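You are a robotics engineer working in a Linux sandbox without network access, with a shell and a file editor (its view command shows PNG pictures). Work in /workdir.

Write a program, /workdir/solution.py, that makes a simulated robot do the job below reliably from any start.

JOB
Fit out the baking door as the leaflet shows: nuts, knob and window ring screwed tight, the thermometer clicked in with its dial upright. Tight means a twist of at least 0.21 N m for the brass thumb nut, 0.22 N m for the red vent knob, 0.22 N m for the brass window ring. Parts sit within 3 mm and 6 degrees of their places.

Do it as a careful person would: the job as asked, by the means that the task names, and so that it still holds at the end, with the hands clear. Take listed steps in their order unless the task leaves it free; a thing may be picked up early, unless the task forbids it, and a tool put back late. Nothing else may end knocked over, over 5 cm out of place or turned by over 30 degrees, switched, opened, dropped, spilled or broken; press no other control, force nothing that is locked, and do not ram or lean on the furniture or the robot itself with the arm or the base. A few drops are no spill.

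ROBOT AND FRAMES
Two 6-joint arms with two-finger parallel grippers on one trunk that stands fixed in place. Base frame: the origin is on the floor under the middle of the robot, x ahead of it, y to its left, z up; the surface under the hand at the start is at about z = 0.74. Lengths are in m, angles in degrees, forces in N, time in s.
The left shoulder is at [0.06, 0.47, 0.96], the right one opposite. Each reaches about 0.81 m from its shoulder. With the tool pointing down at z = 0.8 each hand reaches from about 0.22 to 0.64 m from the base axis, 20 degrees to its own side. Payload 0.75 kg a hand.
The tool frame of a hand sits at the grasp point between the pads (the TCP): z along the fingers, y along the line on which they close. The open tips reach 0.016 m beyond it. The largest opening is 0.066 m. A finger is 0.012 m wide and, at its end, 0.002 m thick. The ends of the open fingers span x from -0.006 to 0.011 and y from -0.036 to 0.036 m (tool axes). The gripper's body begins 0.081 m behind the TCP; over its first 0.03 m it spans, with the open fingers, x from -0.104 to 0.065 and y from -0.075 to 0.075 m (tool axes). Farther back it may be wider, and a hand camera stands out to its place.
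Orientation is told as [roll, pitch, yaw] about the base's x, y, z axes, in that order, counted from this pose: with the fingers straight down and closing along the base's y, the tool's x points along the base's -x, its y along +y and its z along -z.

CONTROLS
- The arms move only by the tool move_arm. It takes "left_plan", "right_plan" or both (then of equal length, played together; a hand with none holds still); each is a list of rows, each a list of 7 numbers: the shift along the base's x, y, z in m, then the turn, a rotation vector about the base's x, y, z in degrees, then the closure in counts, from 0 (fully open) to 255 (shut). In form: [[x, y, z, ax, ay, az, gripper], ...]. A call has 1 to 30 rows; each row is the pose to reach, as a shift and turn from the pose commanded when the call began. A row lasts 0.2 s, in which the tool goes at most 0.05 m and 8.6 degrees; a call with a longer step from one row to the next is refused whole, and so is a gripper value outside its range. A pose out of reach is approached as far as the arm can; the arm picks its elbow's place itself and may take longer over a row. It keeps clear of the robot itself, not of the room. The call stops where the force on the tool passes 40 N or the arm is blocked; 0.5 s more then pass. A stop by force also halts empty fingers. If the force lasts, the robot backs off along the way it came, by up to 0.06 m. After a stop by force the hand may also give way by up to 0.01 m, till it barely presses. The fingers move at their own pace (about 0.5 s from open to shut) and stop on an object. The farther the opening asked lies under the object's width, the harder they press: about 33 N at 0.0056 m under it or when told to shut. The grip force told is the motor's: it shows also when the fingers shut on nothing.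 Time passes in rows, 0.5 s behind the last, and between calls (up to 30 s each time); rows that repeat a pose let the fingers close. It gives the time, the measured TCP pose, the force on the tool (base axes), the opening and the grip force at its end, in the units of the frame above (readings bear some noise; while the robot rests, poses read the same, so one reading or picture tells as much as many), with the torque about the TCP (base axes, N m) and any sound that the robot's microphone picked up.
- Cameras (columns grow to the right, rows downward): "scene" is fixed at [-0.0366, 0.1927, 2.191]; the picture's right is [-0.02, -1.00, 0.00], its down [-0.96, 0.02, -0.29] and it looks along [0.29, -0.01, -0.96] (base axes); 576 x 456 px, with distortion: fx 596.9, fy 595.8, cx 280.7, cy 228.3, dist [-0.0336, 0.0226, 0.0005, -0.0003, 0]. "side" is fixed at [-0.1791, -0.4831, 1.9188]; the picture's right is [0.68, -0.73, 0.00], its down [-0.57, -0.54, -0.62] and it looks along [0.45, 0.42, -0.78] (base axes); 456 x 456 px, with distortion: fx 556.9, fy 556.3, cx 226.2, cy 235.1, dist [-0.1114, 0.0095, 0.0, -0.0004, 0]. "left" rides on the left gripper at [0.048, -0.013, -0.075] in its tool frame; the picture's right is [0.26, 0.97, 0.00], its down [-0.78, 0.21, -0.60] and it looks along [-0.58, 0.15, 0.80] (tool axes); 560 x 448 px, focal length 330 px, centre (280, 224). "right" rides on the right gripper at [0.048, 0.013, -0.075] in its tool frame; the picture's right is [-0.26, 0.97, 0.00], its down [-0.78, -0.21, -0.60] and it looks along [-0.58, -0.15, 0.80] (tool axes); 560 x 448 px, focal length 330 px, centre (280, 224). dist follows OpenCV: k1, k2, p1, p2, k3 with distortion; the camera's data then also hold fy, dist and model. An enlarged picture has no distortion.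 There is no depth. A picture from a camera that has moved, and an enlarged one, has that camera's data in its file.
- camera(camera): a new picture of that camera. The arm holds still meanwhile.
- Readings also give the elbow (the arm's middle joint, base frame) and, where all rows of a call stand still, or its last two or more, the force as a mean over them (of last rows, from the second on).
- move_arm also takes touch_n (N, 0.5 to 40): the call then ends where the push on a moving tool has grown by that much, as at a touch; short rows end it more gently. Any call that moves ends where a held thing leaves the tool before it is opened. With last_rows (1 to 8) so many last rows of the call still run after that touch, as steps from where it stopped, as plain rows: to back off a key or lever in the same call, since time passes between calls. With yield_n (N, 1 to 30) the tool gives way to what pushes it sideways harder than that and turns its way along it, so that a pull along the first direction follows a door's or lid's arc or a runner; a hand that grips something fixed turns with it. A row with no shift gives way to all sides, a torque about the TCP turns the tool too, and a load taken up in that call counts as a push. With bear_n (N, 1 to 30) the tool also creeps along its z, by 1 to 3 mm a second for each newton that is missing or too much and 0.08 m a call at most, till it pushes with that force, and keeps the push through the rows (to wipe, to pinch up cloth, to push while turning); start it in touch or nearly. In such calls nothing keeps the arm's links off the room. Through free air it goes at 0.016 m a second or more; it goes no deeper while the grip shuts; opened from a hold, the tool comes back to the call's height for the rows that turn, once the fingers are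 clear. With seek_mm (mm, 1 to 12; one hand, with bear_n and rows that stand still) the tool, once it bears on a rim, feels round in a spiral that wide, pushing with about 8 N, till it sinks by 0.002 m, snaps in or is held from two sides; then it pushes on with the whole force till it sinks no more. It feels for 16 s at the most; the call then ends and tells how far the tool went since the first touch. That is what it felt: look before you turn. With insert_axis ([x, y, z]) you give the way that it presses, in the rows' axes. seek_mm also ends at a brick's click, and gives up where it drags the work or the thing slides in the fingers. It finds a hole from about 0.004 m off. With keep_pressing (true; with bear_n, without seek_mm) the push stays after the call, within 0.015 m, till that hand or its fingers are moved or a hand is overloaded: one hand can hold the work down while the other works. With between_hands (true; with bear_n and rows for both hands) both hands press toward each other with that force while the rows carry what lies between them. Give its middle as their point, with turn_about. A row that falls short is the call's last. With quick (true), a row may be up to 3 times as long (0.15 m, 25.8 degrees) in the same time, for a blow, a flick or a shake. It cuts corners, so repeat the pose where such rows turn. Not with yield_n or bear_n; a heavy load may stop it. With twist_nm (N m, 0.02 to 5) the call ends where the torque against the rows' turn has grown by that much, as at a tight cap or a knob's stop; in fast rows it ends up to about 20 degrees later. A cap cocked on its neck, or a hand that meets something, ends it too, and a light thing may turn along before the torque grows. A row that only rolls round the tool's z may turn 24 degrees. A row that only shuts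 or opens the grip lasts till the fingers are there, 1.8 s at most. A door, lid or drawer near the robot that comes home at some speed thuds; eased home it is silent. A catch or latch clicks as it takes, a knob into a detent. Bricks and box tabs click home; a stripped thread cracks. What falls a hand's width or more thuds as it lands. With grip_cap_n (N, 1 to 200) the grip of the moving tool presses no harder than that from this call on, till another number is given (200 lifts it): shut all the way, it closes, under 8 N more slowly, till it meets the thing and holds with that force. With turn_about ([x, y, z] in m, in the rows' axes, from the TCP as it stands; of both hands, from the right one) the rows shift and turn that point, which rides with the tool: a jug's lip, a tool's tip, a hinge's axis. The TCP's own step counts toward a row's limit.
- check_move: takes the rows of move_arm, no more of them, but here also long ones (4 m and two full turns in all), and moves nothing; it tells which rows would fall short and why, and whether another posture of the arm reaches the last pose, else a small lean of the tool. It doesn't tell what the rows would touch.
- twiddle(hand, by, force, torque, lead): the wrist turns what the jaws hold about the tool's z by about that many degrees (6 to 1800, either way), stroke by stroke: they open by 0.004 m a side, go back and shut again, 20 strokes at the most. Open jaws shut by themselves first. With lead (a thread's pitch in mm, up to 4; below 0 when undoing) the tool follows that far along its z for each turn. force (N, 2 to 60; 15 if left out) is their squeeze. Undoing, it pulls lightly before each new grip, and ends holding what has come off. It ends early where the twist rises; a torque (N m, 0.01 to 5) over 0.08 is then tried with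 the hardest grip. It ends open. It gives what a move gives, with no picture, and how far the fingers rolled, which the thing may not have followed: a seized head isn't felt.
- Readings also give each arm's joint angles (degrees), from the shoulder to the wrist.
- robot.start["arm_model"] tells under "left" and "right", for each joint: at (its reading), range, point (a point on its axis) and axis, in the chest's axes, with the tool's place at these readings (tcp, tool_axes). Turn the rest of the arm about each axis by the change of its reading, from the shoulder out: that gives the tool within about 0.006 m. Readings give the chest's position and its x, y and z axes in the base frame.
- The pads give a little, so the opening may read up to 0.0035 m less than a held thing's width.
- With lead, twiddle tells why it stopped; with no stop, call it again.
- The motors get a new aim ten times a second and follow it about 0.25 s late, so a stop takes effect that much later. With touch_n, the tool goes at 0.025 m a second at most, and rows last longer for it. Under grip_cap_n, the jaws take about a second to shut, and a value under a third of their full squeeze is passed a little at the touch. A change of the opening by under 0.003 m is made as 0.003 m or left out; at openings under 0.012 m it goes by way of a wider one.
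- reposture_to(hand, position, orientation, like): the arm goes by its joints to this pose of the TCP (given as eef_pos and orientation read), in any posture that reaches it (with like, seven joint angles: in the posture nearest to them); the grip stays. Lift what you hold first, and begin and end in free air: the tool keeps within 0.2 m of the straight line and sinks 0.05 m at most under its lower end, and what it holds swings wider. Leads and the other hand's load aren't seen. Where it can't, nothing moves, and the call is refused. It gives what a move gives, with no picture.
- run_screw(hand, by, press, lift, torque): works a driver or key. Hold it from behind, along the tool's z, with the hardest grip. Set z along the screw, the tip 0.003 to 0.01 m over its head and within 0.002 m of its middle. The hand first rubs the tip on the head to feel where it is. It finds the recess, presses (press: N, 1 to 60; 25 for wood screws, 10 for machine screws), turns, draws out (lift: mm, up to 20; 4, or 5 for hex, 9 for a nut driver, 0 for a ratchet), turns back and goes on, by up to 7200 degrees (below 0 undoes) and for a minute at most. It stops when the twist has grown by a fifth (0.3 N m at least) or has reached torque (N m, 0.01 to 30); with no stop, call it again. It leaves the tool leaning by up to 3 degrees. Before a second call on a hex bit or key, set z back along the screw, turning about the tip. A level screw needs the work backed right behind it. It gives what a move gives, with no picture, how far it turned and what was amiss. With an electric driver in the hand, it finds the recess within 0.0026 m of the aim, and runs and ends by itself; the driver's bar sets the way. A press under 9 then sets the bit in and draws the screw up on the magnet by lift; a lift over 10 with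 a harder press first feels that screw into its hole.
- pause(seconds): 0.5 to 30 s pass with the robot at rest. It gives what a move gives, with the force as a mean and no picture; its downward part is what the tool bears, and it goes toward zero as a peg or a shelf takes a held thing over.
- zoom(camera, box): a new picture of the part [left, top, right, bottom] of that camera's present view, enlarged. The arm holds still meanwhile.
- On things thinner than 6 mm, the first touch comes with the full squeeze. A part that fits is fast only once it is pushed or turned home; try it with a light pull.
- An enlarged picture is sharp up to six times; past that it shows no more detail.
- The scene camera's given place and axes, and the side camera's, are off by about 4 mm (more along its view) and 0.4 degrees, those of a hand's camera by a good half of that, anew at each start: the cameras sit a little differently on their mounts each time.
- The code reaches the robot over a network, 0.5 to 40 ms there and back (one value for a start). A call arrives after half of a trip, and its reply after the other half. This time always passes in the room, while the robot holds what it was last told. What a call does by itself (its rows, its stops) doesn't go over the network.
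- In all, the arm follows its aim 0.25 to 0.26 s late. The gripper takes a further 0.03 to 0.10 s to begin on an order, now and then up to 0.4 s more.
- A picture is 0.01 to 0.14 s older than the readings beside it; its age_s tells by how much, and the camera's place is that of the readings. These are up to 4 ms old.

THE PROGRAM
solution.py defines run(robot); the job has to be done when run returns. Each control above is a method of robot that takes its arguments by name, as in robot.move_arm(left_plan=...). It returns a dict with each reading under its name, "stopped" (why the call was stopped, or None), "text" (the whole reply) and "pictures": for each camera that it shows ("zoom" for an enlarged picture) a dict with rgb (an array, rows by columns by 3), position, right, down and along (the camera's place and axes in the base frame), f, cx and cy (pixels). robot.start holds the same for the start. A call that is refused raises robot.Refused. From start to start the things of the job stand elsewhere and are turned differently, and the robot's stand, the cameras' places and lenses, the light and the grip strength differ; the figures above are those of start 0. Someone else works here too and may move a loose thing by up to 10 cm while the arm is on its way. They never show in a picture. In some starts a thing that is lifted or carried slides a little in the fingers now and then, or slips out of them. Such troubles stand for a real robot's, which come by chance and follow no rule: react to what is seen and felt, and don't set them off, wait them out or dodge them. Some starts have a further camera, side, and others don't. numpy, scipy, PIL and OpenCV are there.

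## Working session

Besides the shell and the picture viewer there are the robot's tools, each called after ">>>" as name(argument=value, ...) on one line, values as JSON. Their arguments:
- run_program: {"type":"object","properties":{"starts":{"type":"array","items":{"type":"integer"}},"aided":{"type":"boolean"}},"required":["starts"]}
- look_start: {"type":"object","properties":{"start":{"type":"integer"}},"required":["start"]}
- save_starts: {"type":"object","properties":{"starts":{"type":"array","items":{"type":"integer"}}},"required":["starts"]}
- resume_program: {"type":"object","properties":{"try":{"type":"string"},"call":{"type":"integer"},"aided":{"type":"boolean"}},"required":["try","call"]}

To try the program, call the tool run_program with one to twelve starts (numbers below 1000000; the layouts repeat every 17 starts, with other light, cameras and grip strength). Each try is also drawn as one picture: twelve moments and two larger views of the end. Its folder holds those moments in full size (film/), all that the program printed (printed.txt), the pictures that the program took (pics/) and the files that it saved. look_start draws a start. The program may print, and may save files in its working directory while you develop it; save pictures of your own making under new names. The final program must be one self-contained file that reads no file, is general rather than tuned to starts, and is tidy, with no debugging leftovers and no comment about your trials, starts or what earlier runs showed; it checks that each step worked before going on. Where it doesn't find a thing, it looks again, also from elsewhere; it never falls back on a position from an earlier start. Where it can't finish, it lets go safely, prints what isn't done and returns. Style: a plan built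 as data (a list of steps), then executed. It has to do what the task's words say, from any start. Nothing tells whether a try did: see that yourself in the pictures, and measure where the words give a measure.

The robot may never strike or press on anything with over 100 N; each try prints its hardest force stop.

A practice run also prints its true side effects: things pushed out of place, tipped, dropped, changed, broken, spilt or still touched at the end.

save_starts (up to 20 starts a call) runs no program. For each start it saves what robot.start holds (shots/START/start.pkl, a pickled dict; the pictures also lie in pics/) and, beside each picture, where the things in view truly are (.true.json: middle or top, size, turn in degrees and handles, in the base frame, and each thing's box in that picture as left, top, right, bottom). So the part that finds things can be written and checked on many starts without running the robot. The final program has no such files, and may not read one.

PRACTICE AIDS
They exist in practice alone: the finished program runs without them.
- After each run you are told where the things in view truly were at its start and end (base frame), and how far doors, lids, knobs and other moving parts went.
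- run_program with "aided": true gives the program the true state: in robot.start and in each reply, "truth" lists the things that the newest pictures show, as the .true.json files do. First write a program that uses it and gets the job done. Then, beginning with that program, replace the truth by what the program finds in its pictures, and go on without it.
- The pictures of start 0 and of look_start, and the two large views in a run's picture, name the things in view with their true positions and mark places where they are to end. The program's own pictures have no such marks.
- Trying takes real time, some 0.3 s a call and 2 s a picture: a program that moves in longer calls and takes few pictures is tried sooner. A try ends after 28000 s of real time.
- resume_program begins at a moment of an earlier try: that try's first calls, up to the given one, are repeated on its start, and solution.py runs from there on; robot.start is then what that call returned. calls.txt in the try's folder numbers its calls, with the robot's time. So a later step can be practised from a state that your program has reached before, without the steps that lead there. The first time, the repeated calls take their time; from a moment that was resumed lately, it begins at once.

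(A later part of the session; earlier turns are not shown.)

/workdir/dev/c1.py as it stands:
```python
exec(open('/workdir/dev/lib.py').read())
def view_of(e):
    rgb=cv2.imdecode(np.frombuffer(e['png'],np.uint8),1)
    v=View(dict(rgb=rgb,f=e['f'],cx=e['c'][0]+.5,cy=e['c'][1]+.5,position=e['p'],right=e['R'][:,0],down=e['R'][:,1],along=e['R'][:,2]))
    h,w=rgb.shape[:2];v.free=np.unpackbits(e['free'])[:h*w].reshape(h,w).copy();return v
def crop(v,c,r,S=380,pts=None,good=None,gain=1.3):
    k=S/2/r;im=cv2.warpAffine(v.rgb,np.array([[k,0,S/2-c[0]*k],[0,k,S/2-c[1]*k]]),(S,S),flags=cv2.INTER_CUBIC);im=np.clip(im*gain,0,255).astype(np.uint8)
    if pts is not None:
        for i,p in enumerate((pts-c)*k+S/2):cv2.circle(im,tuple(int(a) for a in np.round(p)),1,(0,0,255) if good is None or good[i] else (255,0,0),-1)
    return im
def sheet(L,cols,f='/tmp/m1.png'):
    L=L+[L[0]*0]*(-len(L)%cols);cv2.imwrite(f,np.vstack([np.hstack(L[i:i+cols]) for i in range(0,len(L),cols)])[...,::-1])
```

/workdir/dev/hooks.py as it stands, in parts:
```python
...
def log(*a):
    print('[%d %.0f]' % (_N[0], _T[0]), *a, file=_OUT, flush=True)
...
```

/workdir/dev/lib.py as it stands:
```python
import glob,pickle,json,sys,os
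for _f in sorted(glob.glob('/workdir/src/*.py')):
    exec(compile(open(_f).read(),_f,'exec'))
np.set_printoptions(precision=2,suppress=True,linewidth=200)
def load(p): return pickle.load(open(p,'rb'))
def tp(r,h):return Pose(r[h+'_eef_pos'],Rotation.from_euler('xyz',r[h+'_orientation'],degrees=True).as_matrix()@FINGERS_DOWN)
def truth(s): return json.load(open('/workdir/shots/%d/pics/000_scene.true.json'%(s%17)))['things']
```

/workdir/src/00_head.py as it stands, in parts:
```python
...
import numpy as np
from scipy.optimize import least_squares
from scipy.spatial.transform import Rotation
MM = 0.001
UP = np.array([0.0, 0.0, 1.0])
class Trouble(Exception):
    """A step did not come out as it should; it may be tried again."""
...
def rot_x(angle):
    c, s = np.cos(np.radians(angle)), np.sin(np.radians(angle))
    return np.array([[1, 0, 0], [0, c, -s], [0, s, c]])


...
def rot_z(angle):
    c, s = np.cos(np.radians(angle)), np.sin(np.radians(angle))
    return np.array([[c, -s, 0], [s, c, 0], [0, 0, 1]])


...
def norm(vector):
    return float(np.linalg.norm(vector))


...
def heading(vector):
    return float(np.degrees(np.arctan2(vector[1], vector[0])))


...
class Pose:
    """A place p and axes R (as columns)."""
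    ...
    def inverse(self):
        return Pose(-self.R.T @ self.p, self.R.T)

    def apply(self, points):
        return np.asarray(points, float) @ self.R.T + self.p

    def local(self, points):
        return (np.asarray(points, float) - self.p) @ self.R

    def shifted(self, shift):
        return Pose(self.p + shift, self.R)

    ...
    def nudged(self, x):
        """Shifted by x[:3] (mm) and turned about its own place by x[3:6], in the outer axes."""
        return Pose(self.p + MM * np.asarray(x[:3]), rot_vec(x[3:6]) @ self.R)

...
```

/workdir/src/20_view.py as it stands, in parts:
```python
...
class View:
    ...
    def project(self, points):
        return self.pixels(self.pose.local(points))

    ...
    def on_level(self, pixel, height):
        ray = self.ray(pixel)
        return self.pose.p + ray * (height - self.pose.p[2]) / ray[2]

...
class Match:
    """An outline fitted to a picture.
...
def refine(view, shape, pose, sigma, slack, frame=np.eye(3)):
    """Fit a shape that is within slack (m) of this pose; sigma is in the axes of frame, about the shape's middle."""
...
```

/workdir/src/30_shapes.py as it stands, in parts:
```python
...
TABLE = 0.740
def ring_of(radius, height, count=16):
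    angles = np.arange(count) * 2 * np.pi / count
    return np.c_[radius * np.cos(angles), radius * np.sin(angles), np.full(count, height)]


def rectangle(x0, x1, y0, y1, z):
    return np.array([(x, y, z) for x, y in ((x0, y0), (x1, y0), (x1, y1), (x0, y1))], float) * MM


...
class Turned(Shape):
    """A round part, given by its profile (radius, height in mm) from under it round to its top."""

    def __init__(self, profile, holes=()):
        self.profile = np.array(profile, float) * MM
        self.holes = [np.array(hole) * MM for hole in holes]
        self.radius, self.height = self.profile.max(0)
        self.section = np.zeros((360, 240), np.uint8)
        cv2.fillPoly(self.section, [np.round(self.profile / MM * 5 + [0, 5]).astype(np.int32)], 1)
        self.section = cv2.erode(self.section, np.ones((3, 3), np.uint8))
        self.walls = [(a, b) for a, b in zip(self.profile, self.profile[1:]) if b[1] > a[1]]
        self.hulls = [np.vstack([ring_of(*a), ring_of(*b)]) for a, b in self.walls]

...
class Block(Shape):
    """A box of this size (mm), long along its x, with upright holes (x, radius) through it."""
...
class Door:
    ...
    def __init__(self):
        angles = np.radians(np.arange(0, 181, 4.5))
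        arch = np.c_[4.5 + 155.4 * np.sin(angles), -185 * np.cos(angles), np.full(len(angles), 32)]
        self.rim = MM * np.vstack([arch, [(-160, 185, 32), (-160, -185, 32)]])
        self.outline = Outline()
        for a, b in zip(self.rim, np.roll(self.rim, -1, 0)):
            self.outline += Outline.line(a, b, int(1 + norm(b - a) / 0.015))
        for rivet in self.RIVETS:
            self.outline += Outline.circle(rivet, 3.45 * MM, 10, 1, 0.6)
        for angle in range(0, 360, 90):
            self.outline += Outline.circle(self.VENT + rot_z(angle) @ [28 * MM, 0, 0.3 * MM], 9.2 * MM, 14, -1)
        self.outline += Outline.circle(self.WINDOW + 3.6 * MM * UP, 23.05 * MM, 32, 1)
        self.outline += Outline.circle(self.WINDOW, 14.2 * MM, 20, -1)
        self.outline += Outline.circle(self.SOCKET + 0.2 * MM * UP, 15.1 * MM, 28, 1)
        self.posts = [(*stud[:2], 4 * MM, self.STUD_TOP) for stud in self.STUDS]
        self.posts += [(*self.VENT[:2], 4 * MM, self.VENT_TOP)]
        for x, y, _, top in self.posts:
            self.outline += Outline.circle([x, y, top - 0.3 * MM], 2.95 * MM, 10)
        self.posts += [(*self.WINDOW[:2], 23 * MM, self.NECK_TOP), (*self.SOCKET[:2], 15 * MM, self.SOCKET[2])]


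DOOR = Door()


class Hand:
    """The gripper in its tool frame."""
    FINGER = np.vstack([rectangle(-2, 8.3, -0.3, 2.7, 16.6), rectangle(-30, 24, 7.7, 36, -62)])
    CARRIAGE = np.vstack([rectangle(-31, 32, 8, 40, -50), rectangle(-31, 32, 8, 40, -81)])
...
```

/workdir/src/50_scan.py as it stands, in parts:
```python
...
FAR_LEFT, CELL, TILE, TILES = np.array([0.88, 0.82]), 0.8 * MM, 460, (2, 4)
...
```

View /tmp/m1.png

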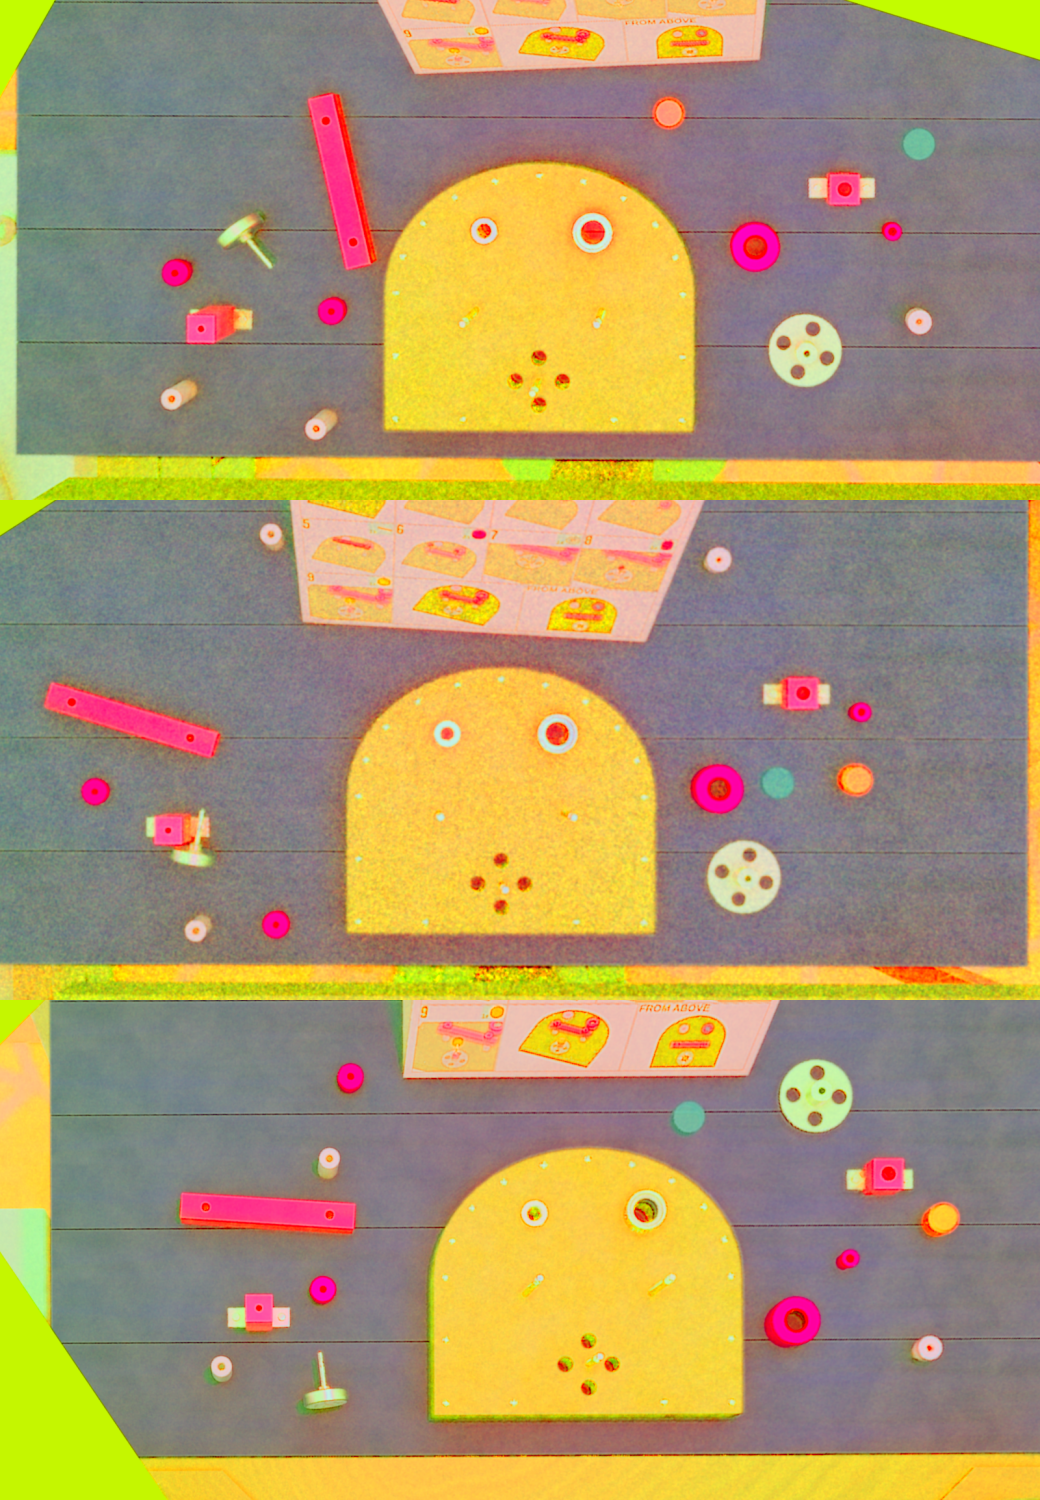

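```bash
cd /workdir; export OMP_NUM_THREADS=1 OPENBLAS_NUM_THREADS=1; cat > src/35_kinds.py <<'E'


@dataclass(eq=False)
class Kind:
    """A sort of part.

    It is pinched so high over its foot (mm), where it is so wide. After a turn by period about its
    axis it is the same again (0: after any turn). It can come to rest at these tilts.
    """
    name: str
    shape: Shape
    colour: str
    pinch: float = 0
    width: float = 0
    period: float = 0
    tilts: tuple = (0, 90)
    count: int = 1

    def resting(self, place, yaw=0, tilt=0):
        """Its pose when it rests on the level of place, with its middle above that place."""
        axes = rot_z(yaw) @ rot_x(tilt)
        middle = axes @ (self.shape.height / 2 * UP)
        lowest = (np.vstack(self.shape.hulls) @ axes.T)[:, 2].min()
        return Pose(place - np.r_[middle[:2], lowest], axes)


GLASS = Kind("sight glass", Turned((0, 0), (17.7, 0), (19, 1.2), (19, 13), (0, 13)), "teal", 9, 38)
BUSH = Kind("bush", Turned((3.5, 0), (8.5, 0), (8.5, 16), (14, 16), (14, 28), (5.4, 28), (3.5, 26.4)),
            "white", 21.5, 28, tilts=(0, 72, 90, 180))
RING = Kind("window ring", Turned((24.3, 0), (27.6, 0), (27.6, 22.8), (26.6, 24), (14.9, 24), (14.9, 20.8), (24.3, 20.8)),
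            "brass", 12, 56, tilts=(0, 90, 180))
THERMOMETER = Kind("thermometer", Turned((0, 0), (1.5, 0), (2.8, 2.5), (2.8, 44), (6.6, 44), (6.6, 50), (27, 50),
                                         (27, 63.4), (24.3, 65), (0, 65)), "white", 57, 54, tilts=(0, 64, 90, 180))
SPACER = Kind("spacer", Turned((4.5, 1.2), (5.8, 0), (12, 0), (12, 36), (5.8, 36), (4.5, 34.8)), "white", 24, 24, count=2)
BAR = Kind("handle bar", Block((210, 30, 22), [(-75, 4.5), (75, 4.5)]), "wood", 10, 30, period=180)
NUT = Kind("thumb nut", Turned((4.6, 0), (7, 0), (7, 5), (14.8, 5), (14.8, 14.5), (13.9, 16), (4.6, 16)),
           "brass", 9, 30, tilts=(0, 90, 180), count=2)
DISC = Kind("vent disc", Turned((4.5, 0), (44, 0), (44, 4), (13, 4), (13, 18), (4.5, 18),
                                holes=[(x, y, 4, 9.6) for x, y in ((28, 0), (0, 28), (-28, 0), (0, -28))]),
            "white", 10, 26, period=90, tilts=(0,))
COLLAR = Kind("collar", Turned((4.5, 1.2), (5.7, 0), (9.5, 0), (9.5, 16), (5.7, 16), (4.5, 14.8)), "brass", 7.5, 19)
KNOB = Kind("vent knob", Turned((4.3, 0), (7, 0), (7, 6.5), (17.8, 6.5), (17.8, 18), (14.8, 21), (0, 21)),
            "red", 11, 36, tilts=(0, 90, 180))
KINDS = (GLASS, BUSH, RING, THERMOMETER, SPACER, BAR, NUT, DISC, COLLAR, KNOB)
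HOLDERS = [Kind("holder", Block((31, 31, height), [(0, bore)]), "wood", period=90, tilts=(0,))
           for height, bore in ((50, 3.6), (28, 8.5))]
HOLDER_PLATE = rectangle(-12, 12, -39, 39, 5)
LEAFLET = [np.vstack([rectangle(x, x + 25, -212, 212, z) for z in (1.8 * x, min(1.8 * x + 45, 267))]) for x in range(0, 150, 25)]


@dataclass(eq=False)
class Part:
    kind: Kind
    pose: Pose

    @property
    def hulls(self):
        return [self.pose.apply(hull) for hull in self.kind.shape.hulls]

    @property
    def middle(self):
        return self.pose.apply(self.kind.pinch * MM * UP)
E
python3 - <<'E'
s=open('/workdir/src/30_shapes.py').read()
s=s.replace("def __init__(self, profile, holes=()):\n        self.profile","def __init__(self, *profile, holes=()):\n        self.profile")
s=s.replace('''        self.posts += [(*self.WINDOW[:2], 23 * MM, self.NECK_TOP), (*self.SOCKET[:2], 15 * MM, self.SOCKET[2])]
''','''        posts += [(*self.WINDOW[:2], 23 * MM, self.NECK_TOP), (*self.SOCKET[:2], 15 * MM, self.SOCKET[2])]
        self.hulls = [self.rim] + [np.vstack([ring_of(radius, self.TOP), ring_of(radius, top)]) + [x, y, 0]
                                   for x, y, radius, top in posts]

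    def level(self, door, place):
        """The height of what lies under this place: the door's face or the table."""
        inside = cv2.pointPolygonTest(np.float32(self.rim[:, :2]), tuple(door.local(place)[:2]), False) > 0
        return TABLE + self.TOP * inside
''').replace("self.posts","posts")
open('/workdir/src/30_shapes.py','w').write(s)
E
cat >> src/50_scan.py <<'E'


class Survey:
    """Finds things in an overview by their colour and silhouette.

    A colour is given by samples: the logarithms of red and blue against green and of the
    brightness, each relative to the bench's own.
    """
    COLOURS = {"bench": [(0, 0, 0), (0, 0, -0.5), (0.02, -0.05, -0.25), (-0.03, 0.03, -0.3)],
               "teal": [(-0.03, 0.15, 0.27), (0.02, 0.2, 0.1)],
               "white": [(0.2, 0.19, 0.62), (0.15, 0.24, 0.4), (0.13, 0.08, 0), (0.15, 0.2, 0), (0.12, 0.08, -0.35)],
               "brass": [(0.41, -0.8, 0.25), (0.25, -0.7, -0.4), (0.36, -0.5, 0.2), (0.15, -0.4, -0.4)],
               "wood": [(0.5, -0.19, 0.04), (0.42, -0.22, -0.5), (0.42, -0.12, 0.3)],
               "red": [(0.93, 0.16, -0.45), (0.7, 0.1, -0.1)],
               "iron": [(0.25, 0.2, -0.52)]}

    def __init__(self, plan):
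        self.plan = plan
        small = cv2.resize(plan.smooth, None, fx=0.5, fy=0.5, interpolation=cv2.INTER_AREA) + 2
        green = (small[..., 1] > 1.05 * small[..., 0]) & (small[..., 1] > 1.2 * small[..., 2])
        ratios = np.log(small / np.median(small[green], axis=0))
        tones = ratios[..., [0, 2, 1]] - ratios[..., 1:2] * np.float32([1, 1, 0])
        gaps = np.array([np.min([((tones - np.float32(sample)) ** 2) @ np.float32([1, 1, 0.05]) for sample in samples], 0)
                         for samples in self.COLOURS.values()])
        self.masks = {name: np.uint8(gaps.argmin(0) == k) for k, name in enumerate(self.COLOURS)}
        bench = cv2.morphologyEx(self.masks["bench"], cv2.MORPH_OPEN, np.ones((15, 15)))
        cv2.fillConvexPoly(bench, cv2.convexHull(cv2.findNonZero(bench)), 1)
        self.masks["any"] = 1 - self.masks["bench"]
        for mask in self.masks.values():
            mask *= bench

    def draw(self, image, hulls, value, corner=0, margin=0):
        for hull in hulls:
            outline = cv2.convexHull(np.int32(8 * ((self.plan.project(hull) - 0.5) / 2 - corner)))
            cv2.fillConvexPoly(image, outline, value, shift=3)
            if margin:
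                cv2.polylines(image, [outline], True, value, 2 * margin, shift=3)
        return image

    def ignore(self, hulls, colours=None, margin=2):
        for colour in colours or self.masks:
            self.draw(self.masks[colour], hulls, 0, margin=margin)

    def blobs(self, colour, least, most):
        """The middle (a pixel of the overview), the reach and the filled picture of each patch of about this area."""
        mask = cv2.morphologyEx(self.masks[colour], cv2.MORPH_OPEN, np.ones((2, 2)))
        for contour in cv2.findContours(mask, cv2.RETR_EXTERNAL, cv2.CHAIN_APPROX_SIMPLE)[0]:
            if least < cv2.contourArea(contour) * (2 * CELL) ** 2 < most:
                middle, reach = cv2.minEnclosingCircle(contour)
                yield 2 * np.array(middle), reach, cv2.drawContours(self.masks[colour].copy(), [contour], 0, 1, -1)

    def overlay(self, mask, hulls, pose, reach):
        """Shift the thing to where its silhouette covers the mask best; gives a score up to 1 and that pose."""
        hulls = [pose.apply(hull) for hull in hulls]
        pixels = self.plan.project(np.vstack(hulls)) / 2
        corner, reach = np.floor(pixels.min(0)) - 5, int(reach)
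        size = (pixels.max(0) - corner + 6).astype(int)
        inside = self.draw(np.zeros(size[::-1], np.float32), hulls, 1, corner)
        around = cv2.dilate(inside, np.ones((7, 7))) - cv2.dilate(inside, np.ones((2, 2)))
        window = cv2.warpAffine(mask, np.c_[np.eye(2), reach - corner], tuple(map(int, size + 2 * reach)))
        scores = cv2.matchTemplate(np.float32(window), inside / inside.sum() - around / around.sum(), cv2.TM_CCORR)
        _, score, _, at = cv2.minMaxLoc(scores)
        return score, pose.shifted(np.r_[2 * CELL * (reach - np.array(at[::-1])), 0])

    def find_door(self):
        fits = [self.overlay(mask, DOOR.hulls[:1], Pose(self.plan.on_level(middle, TABLE), rot_z(yaw)), 40)
                for middle, _, mask in self.blobs("iron", 0.05, 0.3) for yaw in range(-90, 91, 5)]
        score, door = max(fits, key=lambda fit: fit[0], default=(0, None))
        if score < 0.5:
            raise Trouble("the door is not to be seen")
        match = Match(self.plan, DOOR.outline, lambda x: self.plan.pose.inverse() @ door.nudged(x),
                      [10, 10, 0.01, 0.001, 0.001, 3], (14, 9, 5, 3, 2))
        return door.nudged(match.x)

    def find_leaflet(self):
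        """The leaflet's hulls; it leans back on a stand."""
        fits = [self.overlay(mask, LEAFLET[:3], Pose(self.plan.on_level(middle, TABLE), rot_z(yaw)), 0.8 * reach)
                for middle, reach, mask in self.blobs("any", 0.015, 0.3) for yaw in range(-20, 21, 2)]
        score, pose = max(fits, key=lambda fit: fit[0], default=(0, None))
        return [pose.apply(hull) for hull in LEAFLET] if score > 0.4 else []

    def candidates(self, kind, door):
        """For each patch that may be such a part: how well it fits, and the part."""
        shape = kind.shape
        area = shape.radius ** 2 if isinstance(shape, Turned) else shape.size[0] * shape.size[1] / np.pi
        for middle, reach, mask in self.blobs(kind.colour, (0.3 if kind is THERMOMETER else 0.8) * area, 0.004 + 6 * area):
            level = DOOR.level(door, self.plan.on_level(middle, TABLE + DOOR.TOP))
            place = self.plan.on_level(middle, level + shape.height / 3) - shape.height / 3 * UP
            for tilt in kind.tilts:
                yaws = np.arange(0, kind.period, 4) if kind.period else np.arange(0, 360, 12) if tilt % 180 else [0]
                guesses = [kind.resting(place, yaw, tilt) for yaw in yaws]
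                fits = sorted((self.overlay(mask, shape.hulls, guess, 0.6 * reach + 4) for guess in guesses),
                              key=lambda fit: -fit[0])
                for score, pose in fits[:len(fits) if kind is DISC else 3]:
                    if score > 0.4:
                        pose, match = refine(self.plan, shape, pose, [2, 2, 0.01, 0.01, 0.01, 5], 2 * MM)
                        unusual = tilt == 180 or tilt > 0 and kind is not THERMOMETER
                        yield score + 0.6 * match.share - 0.15 * unusual, Part(kind, pose)

    def find_parts(self, wanted, door):
        """As many parts of each kind as wanted lists, each on its own patch."""
        wanted, parts = list(wanted), []
        found = [candidate for kind in dict.fromkeys(wanted) for candidate in self.candidates(kind, door)]
        for score, part in sorted(found, key=lambda candidate: -candidate[0]):
            middle = np.vstack(part.hulls).mean(0)
            alone = all(norm((middle - np.vstack(other.hulls).mean(0))[:2]) > max(0.8 * other.kind.width * MM, 0.02)
                        and not (other.kind is DISC and norm((middle - other.middle)[:2]) < 0.045) for other in parts)
            if score > 0.75 and alone and part.kind in wanted:
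                wanted.remove(part.kind)
                parts.append(part)
                part.score = score
        return parts
E
cat > dev/c5.py <<'E'
exec(open('/workdir/dev/c1.py').read());import time
NAMES = {'long ceramic spacer': SPACER, 'wooden handle bar': BAR, 'steel vent disc': DISC, 'short brass collar': COLLAR, 'round sight glass': GLASS,
         'stepped ceramic bush': BUSH, 'brass thumb nut': NUT, 'red vent knob': KNOB, 'brass window ring': RING, 'oven thermometer': THERMOMETER}
L=[]
for n in map(int,sys.argv[1:]):
    v=view_of(load(f'plans/{n}.pkl'));t=time.time();S=Survey(v);door=S.find_door();S.ignore([door.apply(DOOR.rim)],['any','iron']);S.ignore([door.apply(h) for h in DOOR.hulls[1:]])
    lf=S.find_leaflet();S.ignore(lf);hs=S.find_parts(HOLDERS,door);S.ignore([h.pose.p+HOLDER_PLATE for h in hs],['white'],1);ps=S.find_parts([k for k in KINDS for _ in range(k.count)],door)
    T=truth(n);d=[x for x in T if 'door' in x['name']][0];D=Pose([*d['centre'][:2],TABLE])@door.inverse();out=[]
    for p in ps:
        c=D.apply(p.pose.apply(p.kind.shape.height/2*UP));x=min([x for x in T if NAMES.get(x['name']) is p.kind],key=lambda x:norm(x['centre']-c),default=None)
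        out.append('%s %.2f %s%s'%(p.kind.name.split()[-1],p.score,'%.0f'%(norm((x['centre']-c)[:2])*1e3) if x else '?',' T%.0f'%p.pose.tilt if p.pose.tilt>3 else ''))
    print(n,'%.1fs'%(time.time()-t),len(ps),[(round(h.kind.shape.height*1e3),round(h.score,2)) for h in hs],' | '.join(out))
    im=v.rgb.copy()
    for h in lf+[q for p in ps+hs for q in p.hulls]:cv2.polylines(im,[cv2.convexHull(np.int32(v.project(h)))],True,(255,0,255),1)
    L.append(cv2.resize(im,(780,390),interpolation=cv2.INTER_AREA))
sheet(L,2)
E
python3 dev/c5.py 1 2 3 11 12 13
```

```text
1 8.3s 12 [(50, 1.4), (28, 1.1)] knob 1.50 1 | collar 1.41 1 | glass 1.39 1 | ring 1.38 0 | spacer 1.35 1 | bush 1.35 554 | disc 1.34 1 | bar 1.32 1 | nut 1.30 1 | nut 1.18 1 | thermometer 1.17 2 T90 | spacer 1.08 227
2 8.0s 12 [(50, 1.46), (28, 1.04)] knob 1.58 1 | bar 1.53 1 | spacer 1.46 0 | collar 1.46 2 | spacer 1.45 1 | disc 1.43 2 | bush 1.43 2 | nut 1.41 0 | nut 1.39 1 | glass 1.37 5 | ring 1.32 1 | thermometer 1.22 2 T90
3 9.0s 12 [(50, 1.38), (28, 1.04)] knob 1.47 1 | bar 1.47 1 | nut 1.41 1 | ring 1.40 1 | spacer 1.38 1 | collar 1.34 2 | glass 1.33 1 | spacer 1.33 0 | bush 1.31 1 | disc 1.30 1 | nut 1.30 1 | thermometer 0.85 8 T64
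11 8.8s 12 [(50, 1.14)] knob 1.54 1 | bar 1.48 0 | collar 1.48 1 | nut 1.44 1 | spacer 1.42 2 | spacer 1.40 1 | nut 1.39 1 | bush 1.36 1 | disc 1.36 2 | ring 1.35 1 | glass 1.31 1 | thermometer 1.22 5
12 9.8s 12 [(50, 1.51), (28, 1.23)] knob 1.50 1 | bar 1.50 1 | spacer 1.46 1 | collar 1.46 1 | disc 1.45 1 | spacer 1.44 2 | bush 1.42 1 | ring 1.39 2 | glass 1.39 0 | nut 1.31 0 | nut 1.28 1 | thermometer 1.01 1 T64
13 9.4s 12 [(50, 1.43), (28, 1.22)] knob 1.54 3 | disc 1.46 3 | collar 1.45 2 | spacer 1.45 1 | spacer 1.44 2 | bar 1.41 1 | thermometer 1.40 1 T90 | bush 1.40 3 | nut 1.37 1 | nut 1.36 1 | ring 1.33 1 | glass 1.23 4
```

View /tmp/m1.png

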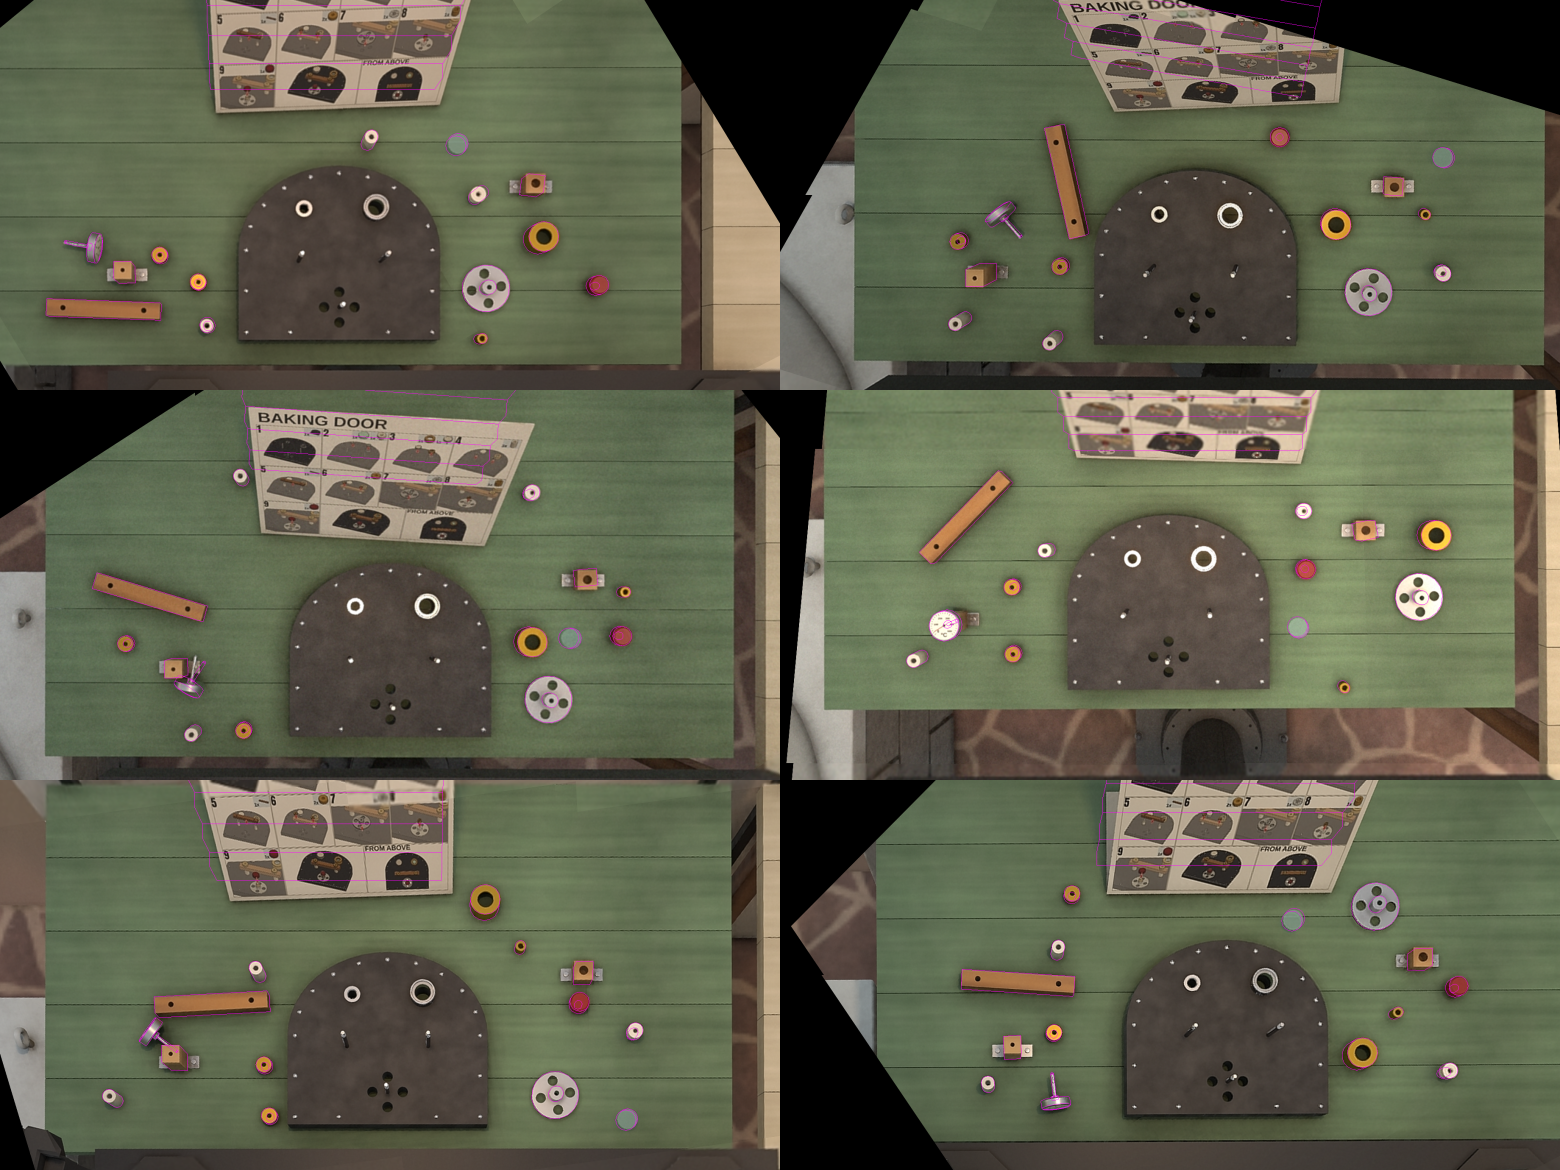

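```bash
cd /workdir; export OMP_NUM_THREADS=1 OPENBLAS_NUM_THREADS=1; python3 - <<'E'
s=open('/workdir/src/50_scan.py').read()
a=s.index('    def find_leaflet');b=s.index('    def candidates')
s=s[:a]+'''    def find_leaflet(self):
        """The leaflet's hulls, from the two corners on which it stands."""
        solid = cv2.morphologyEx(self.masks["any"], cv2.MORPH_CLOSE, np.ones((3, 3)))
        solid = cv2.morphologyEx(solid, cv2.MORPH_OPEN, np.ones((37, 61)))
        contours = cv2.findContours(solid, cv2.RETR_EXTERNAL, cv2.CHAIN_APPROX_SIMPLE)[0]
        if not contours:
            return []
        edge = np.array([self.plan.on_level(2 * pixel, TABLE) for pixel in max(contours, key=cv2.contourArea)[:, 0]])
        left, right = (edge[(edge @ [-1, side, 0]).argmax()] for side in (0.5, -0.5))
        return [Pose((left + right) / 2, rot_z(heading(left - right) - 90)).apply(hull) for hull in LEAFLET]

'''+s[b:]
a=s.index('    def find_parts')
s=s[:a]+'''    def find_parts(self, wanted, door):
        """Share out the patches among the wanted kinds, so that all fit as well as may be."""
        found = [candidate for kind in dict.fromkeys(wanted) for candidate in self.candidates(kind, door)]
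        leaders, fits = [], {}
        for score, part in sorted(found, key=lambda candidate: -candidate[0]):
            shared = [k for k, other in enumerate(leaders)
                      if norm(part.centre - other.centre) < max(0.025, min(other.kind.shape.radius + 0.005, 0.05))]
            leaders += [] if shared else [part]
            fits.setdefault((part.kind, shared[0] if shared else len(leaders) - 1), (score, part))
        scores = np.array([[fits.get((kind, k), [0])[0] for k in range(len(leaders) + 1)] for kind in wanted])
        chosen = zip(*linear_sum_assignment(scores.reshape(len(wanted), len(leaders) + 1), maximize=True))
        for row,k in zip(*linear_sum_assignment(scores, maximize=True)):
            if scores[row,k]>0:fits[wanted[row],k][1].score=scores[row,k]
        return [fits[wanted[row], k][1] for row, k in chosen if scores[row, k] > 0.8]
'''
open('/workdir/src/50_scan.py','w').write(s)
s=open('/workdir/src/00_head.py').read().replace("import least_squares","import least_squares, linear_sum_assignment");open('/workdir/src/00_head.py','w').write(s)
s=open('/workdir/src/35_kinds.py').read()+'''
    @property
    def centre(self):
        return self.pose.apply(self.kind.shape.height / 2 * UP)
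''';s=s.replace("""    @property
    def middle(self):""","""    @property
    def waist(self):""");open('/workdir/src/35_kinds.py','w').write(s)
s=open('dev/c5.py').read().replace("S.ignore([h.pose.p+HOLDER_PLATE for h in hs],['white'],1);","");open('dev/c5.py','w').write(s)
exec(open('/workdir/dev/c1.py').read())
for n in (1,2,13):
    v=view_of(load(f'plans/{n}.pkl'));S=Survey(v);door=S.find_door();S.ignore(S.find_leaflet()[:0]);r=[]
    for w in (31,34,37):
      for h in (22,28,34,40,50):
        k=Kind('h',Block((w,w,h),[(0,8.8)]),'wood',period=90,tilts=(0,));r.append((max([s for s,p in S.candidates(k,door) if p.pose.p[1]<0],default=0),w,h))
    print([(round(a,2),b,c) for a,b,c in sorted(r)[::-1][:5]])
E
python3 dev/c5.py 1 2 3 11 12 13
```

```text
[(1.43, 37, 22), (1.32, 34, 28), (1.27, 34, 22), (1.23, 37, 28), (1.19, 34, 34)]
[(1.44, 37, 22), (1.44, 34, 34), (1.41, 34, 28), (1.35, 37, 34), (1.34, 37, 28)]
[(1.5, 37, 22), (1.37, 34, 28), (1.35, 34, 22), (1.34, 37, 28), (1.26, 34, 34)]
1 7.9s 12 [(50, np.float64(1.4)), (28, np.float64(1.1))] glass 1.39 1 | bush 1.34 1 | ring 1.38 0 | thermometer 1.17 2 T90 | spacer 1.35 1 | spacer 1.32 0 | bar 1.32 1 | nut 1.18 1 | nut 1.30 1 | disc 1.34 1 | collar 1.41 1 | knob 1.50 1
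2 8.2s 12 [(50, np.float64(1.46)), (28, np.float64(1.04))] glass 1.37 5 | bush 1.43 2 | ring 1.32 1 | thermometer 1.22 2 T90 | spacer 1.46 0 | spacer 1.45 1 | bar 1.53 1 | nut 1.41 0 | nut 1.39 1 | disc 1.43 2 | collar 1.46 2 | knob 1.58 1
3 7.8s 12 [(50, np.float64(1.38)), (28, np.float64(1.04))] glass 1.33 1 | bush 1.31 1 | ring 1.40 1 | thermometer 0.97 1 T90 | spacer 1.38 1 | spacer 1.33 0 | bar 1.47 1 | nut 1.30 1 | nut 1.41 1 | disc 1.30 1 | collar 1.34 2 | knob 1.47 1
11 9.5s 12 [(50, np.float64(1.14))] glass 1.31 1 | bush 1.36 1 | ring 1.35 1 | thermometer 1.22 5 | spacer 1.40 1 | spacer 1.42 2 | bar 1.48 0 | nut 1.44 1 | nut 1.39 1 | disc 1.36 2 | collar 1.48 1 | knob 1.54 1
12 11.8s 12 [(50, np.float64(1.51)), (28, np.float64(1.23))] glass 1.39 0 | bush 1.42 1 | ring 1.39 2 | thermometer 1.01 1 T64 | spacer 1.46 1 | spacer 1.44 2 | bar 1.50 1 | nut 1.31 0 | nut 1.28 1 | disc 1.45 1 | collar 1.46 1 | knob 1.50 1
13 10.2s 12 [(50, np.float64(1.43)), (28, np.float64(1.22))] glass 1.23 4 | bush 1.40 3 | ring 1.33 1 | thermometer 1.40 1 T90 | spacer 1.45 1 | spacer 1.44 2 | bar 1.41 1 | nut 1.37 1 | nut 1.36 1 | disc 1.46 3 | collar 1.45 2 | knob 1.54 3
```

View /tmp/m1.png

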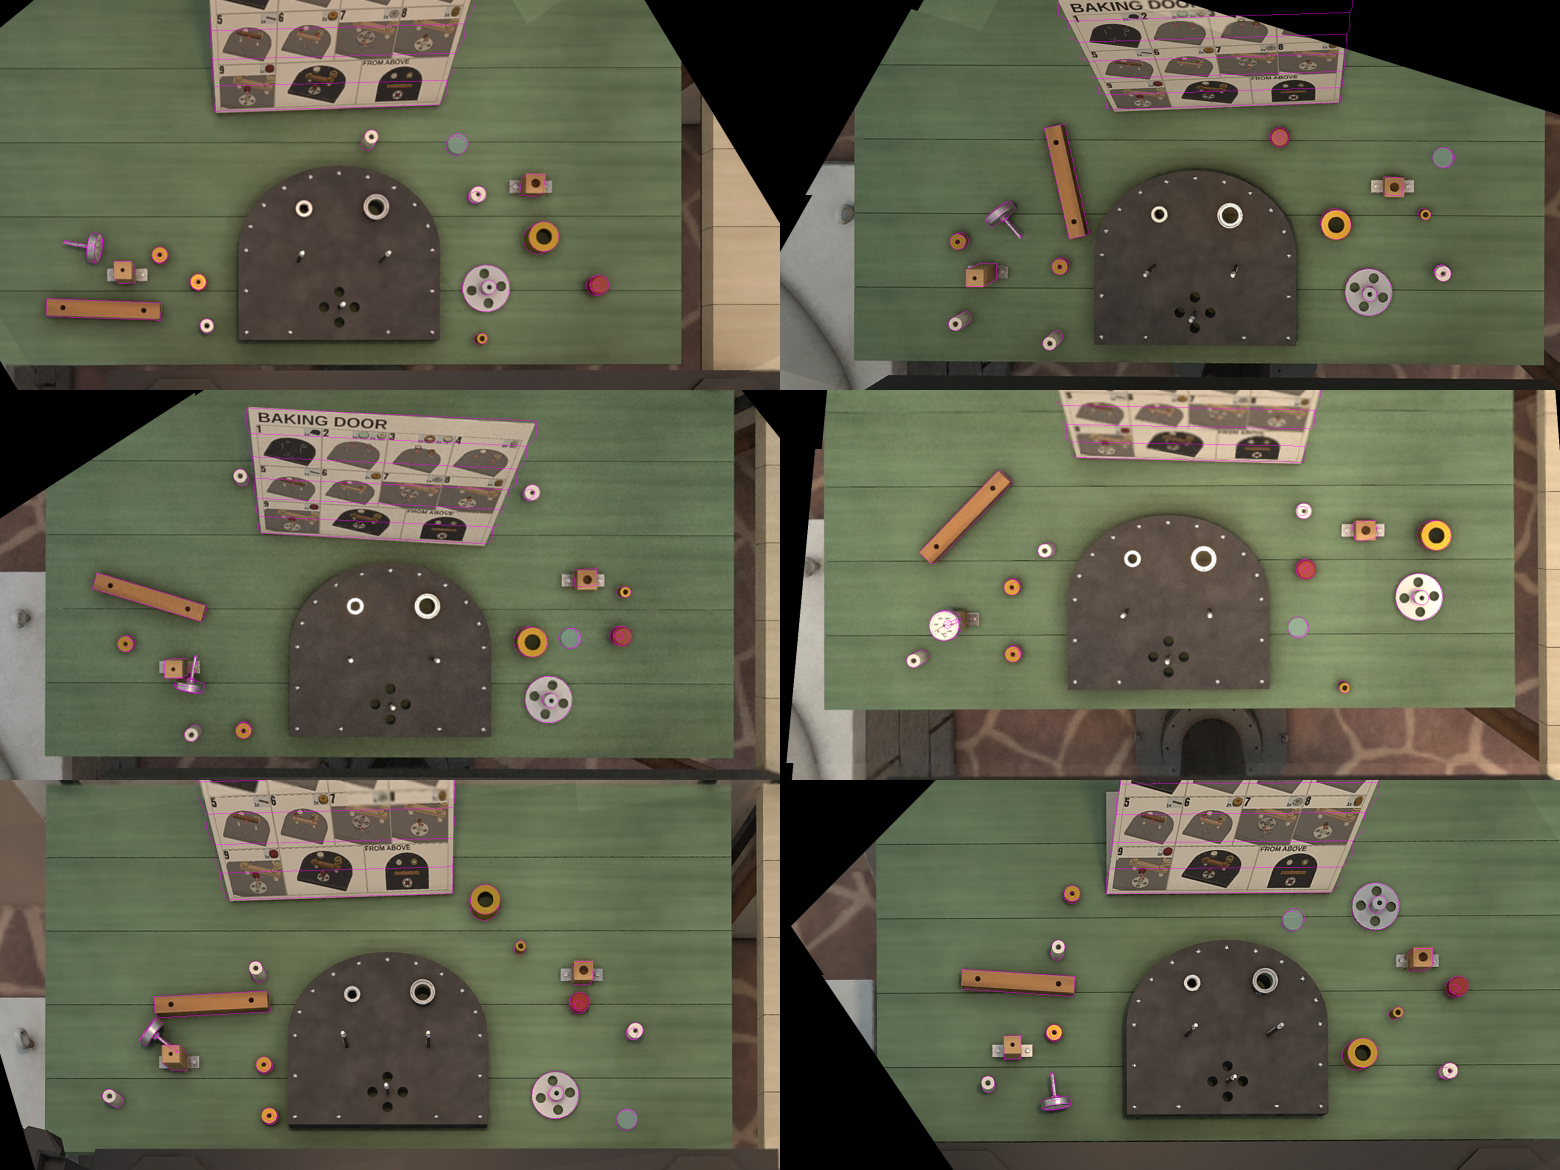

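```bash
cd /workdir; sed -i 's/for height, bore in ((50, 3.6), (28, 8.5))\]/for side, height, bore in ((31, 50, 3.6), (37, 22, 8.8))]/; s/Block((31, 31, height)/Block((side, side, height)/' src/35_kinds.py; grep -n "turn \|=====\|TEXT\|stopped at\|range" runs/008_start13/dev.txt | cut -c1-190 | awk 'NR<8 || (NR>22 && NR<48)'; echo; grep -n "turn \|=====\|TEXT\|stopped at\|range" runs/008_start1/dev.txt | cut -c1-190 | awk 'NR>6 && (NR%6==0 || /TEXT|==/)' | head -30; tail -12 runs/008_start13/printed.txt | cut -c1-400
```

```text
17:[23 53] ===== sight glass 14.36197933409785 150 16 -105.0
55:[60 94] stopped at 2.131237425858634
60:[65 98] ===== window ring 10.782747033416417 285 0 119.99999999999999
94:[98 134] stopped at -0.35365170491763465
96:[99 134] range -165 160
98:[102 138] turn 60 cap 10 foot [ 0.06 -0.35 -1.53] tz -0.053 T [0.18 0.07 0.05] F [7.6 6.6 6.3] play [-0.11  2.31 -0.19  0.09  0.78  0.49] w 54.9 sq 11.4 push
99:[104 141] turn 120 cap 10 foot [-0.02 -0.42 -1.8 ] tz -0.064 T [ 0.4  -0.56  0.08] F [-5.8 -4.6  2.2] play [-0.18  1.83  1.01  0.56 -0.19  0.58] w 54.8 sq 10.2 push
138:[156 206] turn 1065 cap 10 foot [ 1.04 -1.53 -9.71] tz -0.061 T [ 0.17 -0.18  0.07] F [-6.6 -6.6  1. ] play [-0.13  0.01 -0.08  0.41 -0.08  0.84] w 55.2 sq 10.8 
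148:[166 219] turn 1125 cap 10 foot [-0.98  0.74 -7.94] tz -0.103 T [-0.43  0.16  0.08] F [ 7.9  7.6 -0.9] play [ 0.18 -1.53  0.74 -0.72 -0.27  1.19] w 55.8 sq 8.5 
149:[168 221] turn 1185 cap 10 foot [ 0.38  3.67 -7.43] tz -0.177 T [-0.3   0.33  0.17] F [8. 7. 0.] play [ 0.12 -0.11  0.25 -0.6   0.38  1.75] w 56.5 sq 11.3 
150:[170 224] turn 1245 cap 10 foot [ 4.12  2.81 -9.85] tz -0.317 T [-0.25  0.21  0.31] F [12.2  9.1  0.6] play [ 0.1   0.17 -0.85  0.57  1.43  1.58] w 54.9 sq 8.8 
151:[172 226] turn 1305 cap 10 foot [ 11.57  -4.14 -10.5 ] tz -0.209 T [-0.22 -0.04  0.19] F [ 5.7 -0.6 -0.4] play [ 0.41 -0.07 -0.01  1.52  0.26  0.77] w 55.6 sq 7.4 
152:[174 229] turn 1365 cap 10 foot [ 16.56 -20.38 -12.05] tz -0.452 T [0.   0.16 0.45] F [-10.5 -19.    3.2] play [ 0.93 -0.13  0.17  1.26 -2.08  1.26] w 40.1 sq 4.1 
153:[175 231]   TEXT move_arm stopped in row 1 (right hand): the held thing left the tool; the commanded pose is now the measured one |  | ['stopped in row 1 (right hand): the held thing lef

139:[145 186] ===== thumb nut 68.70013579470925 165 0 119.99999999999999
186:[189 239] turn 105 cap 10 foot [0.05 2.88 6.53] tz -0.077 T [0.18 0.06 0.08] F [ 3.9 -0.7  4.7] play [-0.19  1.32  0.61 -0.45 -0.    0.36] w 28.6 sq 8.5 push
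226:[223 285] turn 315 cap 10 foot [-0.37  0.52  6.73] tz -0.018 T [-0.11 -0.13  0.01] F [2.  0.  5.4] play [-0.09  1.28  0.6  -0.28 -0.    0.13] w 29.1 sq 8.6 push
267:[258 332] turn 525 cap 10 foot [-0.05  1.69  5.63] tz -0.097 T [0.03 0.04 0.1 ] F [2.4 1.1 5.7] play [-0.09  1.28  0.61 -0.5   0.    0.75] w 28.8 sq 7.7 push
309:[294 379] turn 735 cap 10 foot [0.1  1.97 5.74] tz -0.109 T [-0.18 -0.21  0.09] F [-0.4  3.5 -0.5] play [-0.23 -0.05  0.17 -0.26  0.16  0.85] w 28.8 sq 8.4 
349:[328 422] turn 945 cap 10 foot [-0.46 -1.13  7.63] tz -0.023 T [-0.07 -0.27  0.  ] F [-0.8  1.1  0.2] play [-0.17  0.02 -0.01  0.07 -0.38 -0.05] w 28.6 sq 9.4 
389:[362 466] turn 1155 cap 10 foot [-0.75 -1.43  8.82] tz -0.049 T [-0.24 -0.21  0.02] F [-3.4  1.8 -0.3] play [-0.11 -0.01  0.04  0.05 -0.47  0.64] w 28.8 sq 8.3 
429:[396 508] turn 1365 cap 10 foot [-0.82 -1.62 10.11] tz -0.090 T [-0.03  0.01  0.09] F [-3.2  2.3 -0.6] play [-0.06 -0.01  0.06 -0.01 -0.45  0.15] w 28.6 sq 9.0 
469:[430 551] turn 1575 cap 10 foot [-0.15  1.23 12.38] tz -0.074 T [-0.24 -0.29  0.03] F [0.2 3.  0.8] play [-0.21 -0.03  0.1  -0.23  0.19  0.56] w 28.6 sq 8.3 
493:[451 580]   TEXT move_arm stopped in row 3 (left hand): the held thing left the tool; the commanded pose is now the measured one |  | ['stopped in row 3 (left hand): the held thing left 
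    hard = hard + 1 if step(30 if g.lean else min(60, now - lo)) > 0.14 else 0
                       ~~~~^^^^^^^^^^^^^^^^^^^^^^^^^^^^^^^^^^^^^
  File "solution.py", line 1205, in step
    A.relax()
    ~~~~~~~^^
  File "solution.py", line 729, in relax
    self.send([aim])
    ~~~~~~~~~^^^^^^^
  File "solution.py", line 709, in send
    raise Trouble(f"the {self.side} arm was stopped ({self.stopped})")
<run_path>.Trouble: the right arm was stopped (stopped in row 1 (right hand): the held thing left the tool; the commanded pose is now the measured one)
```

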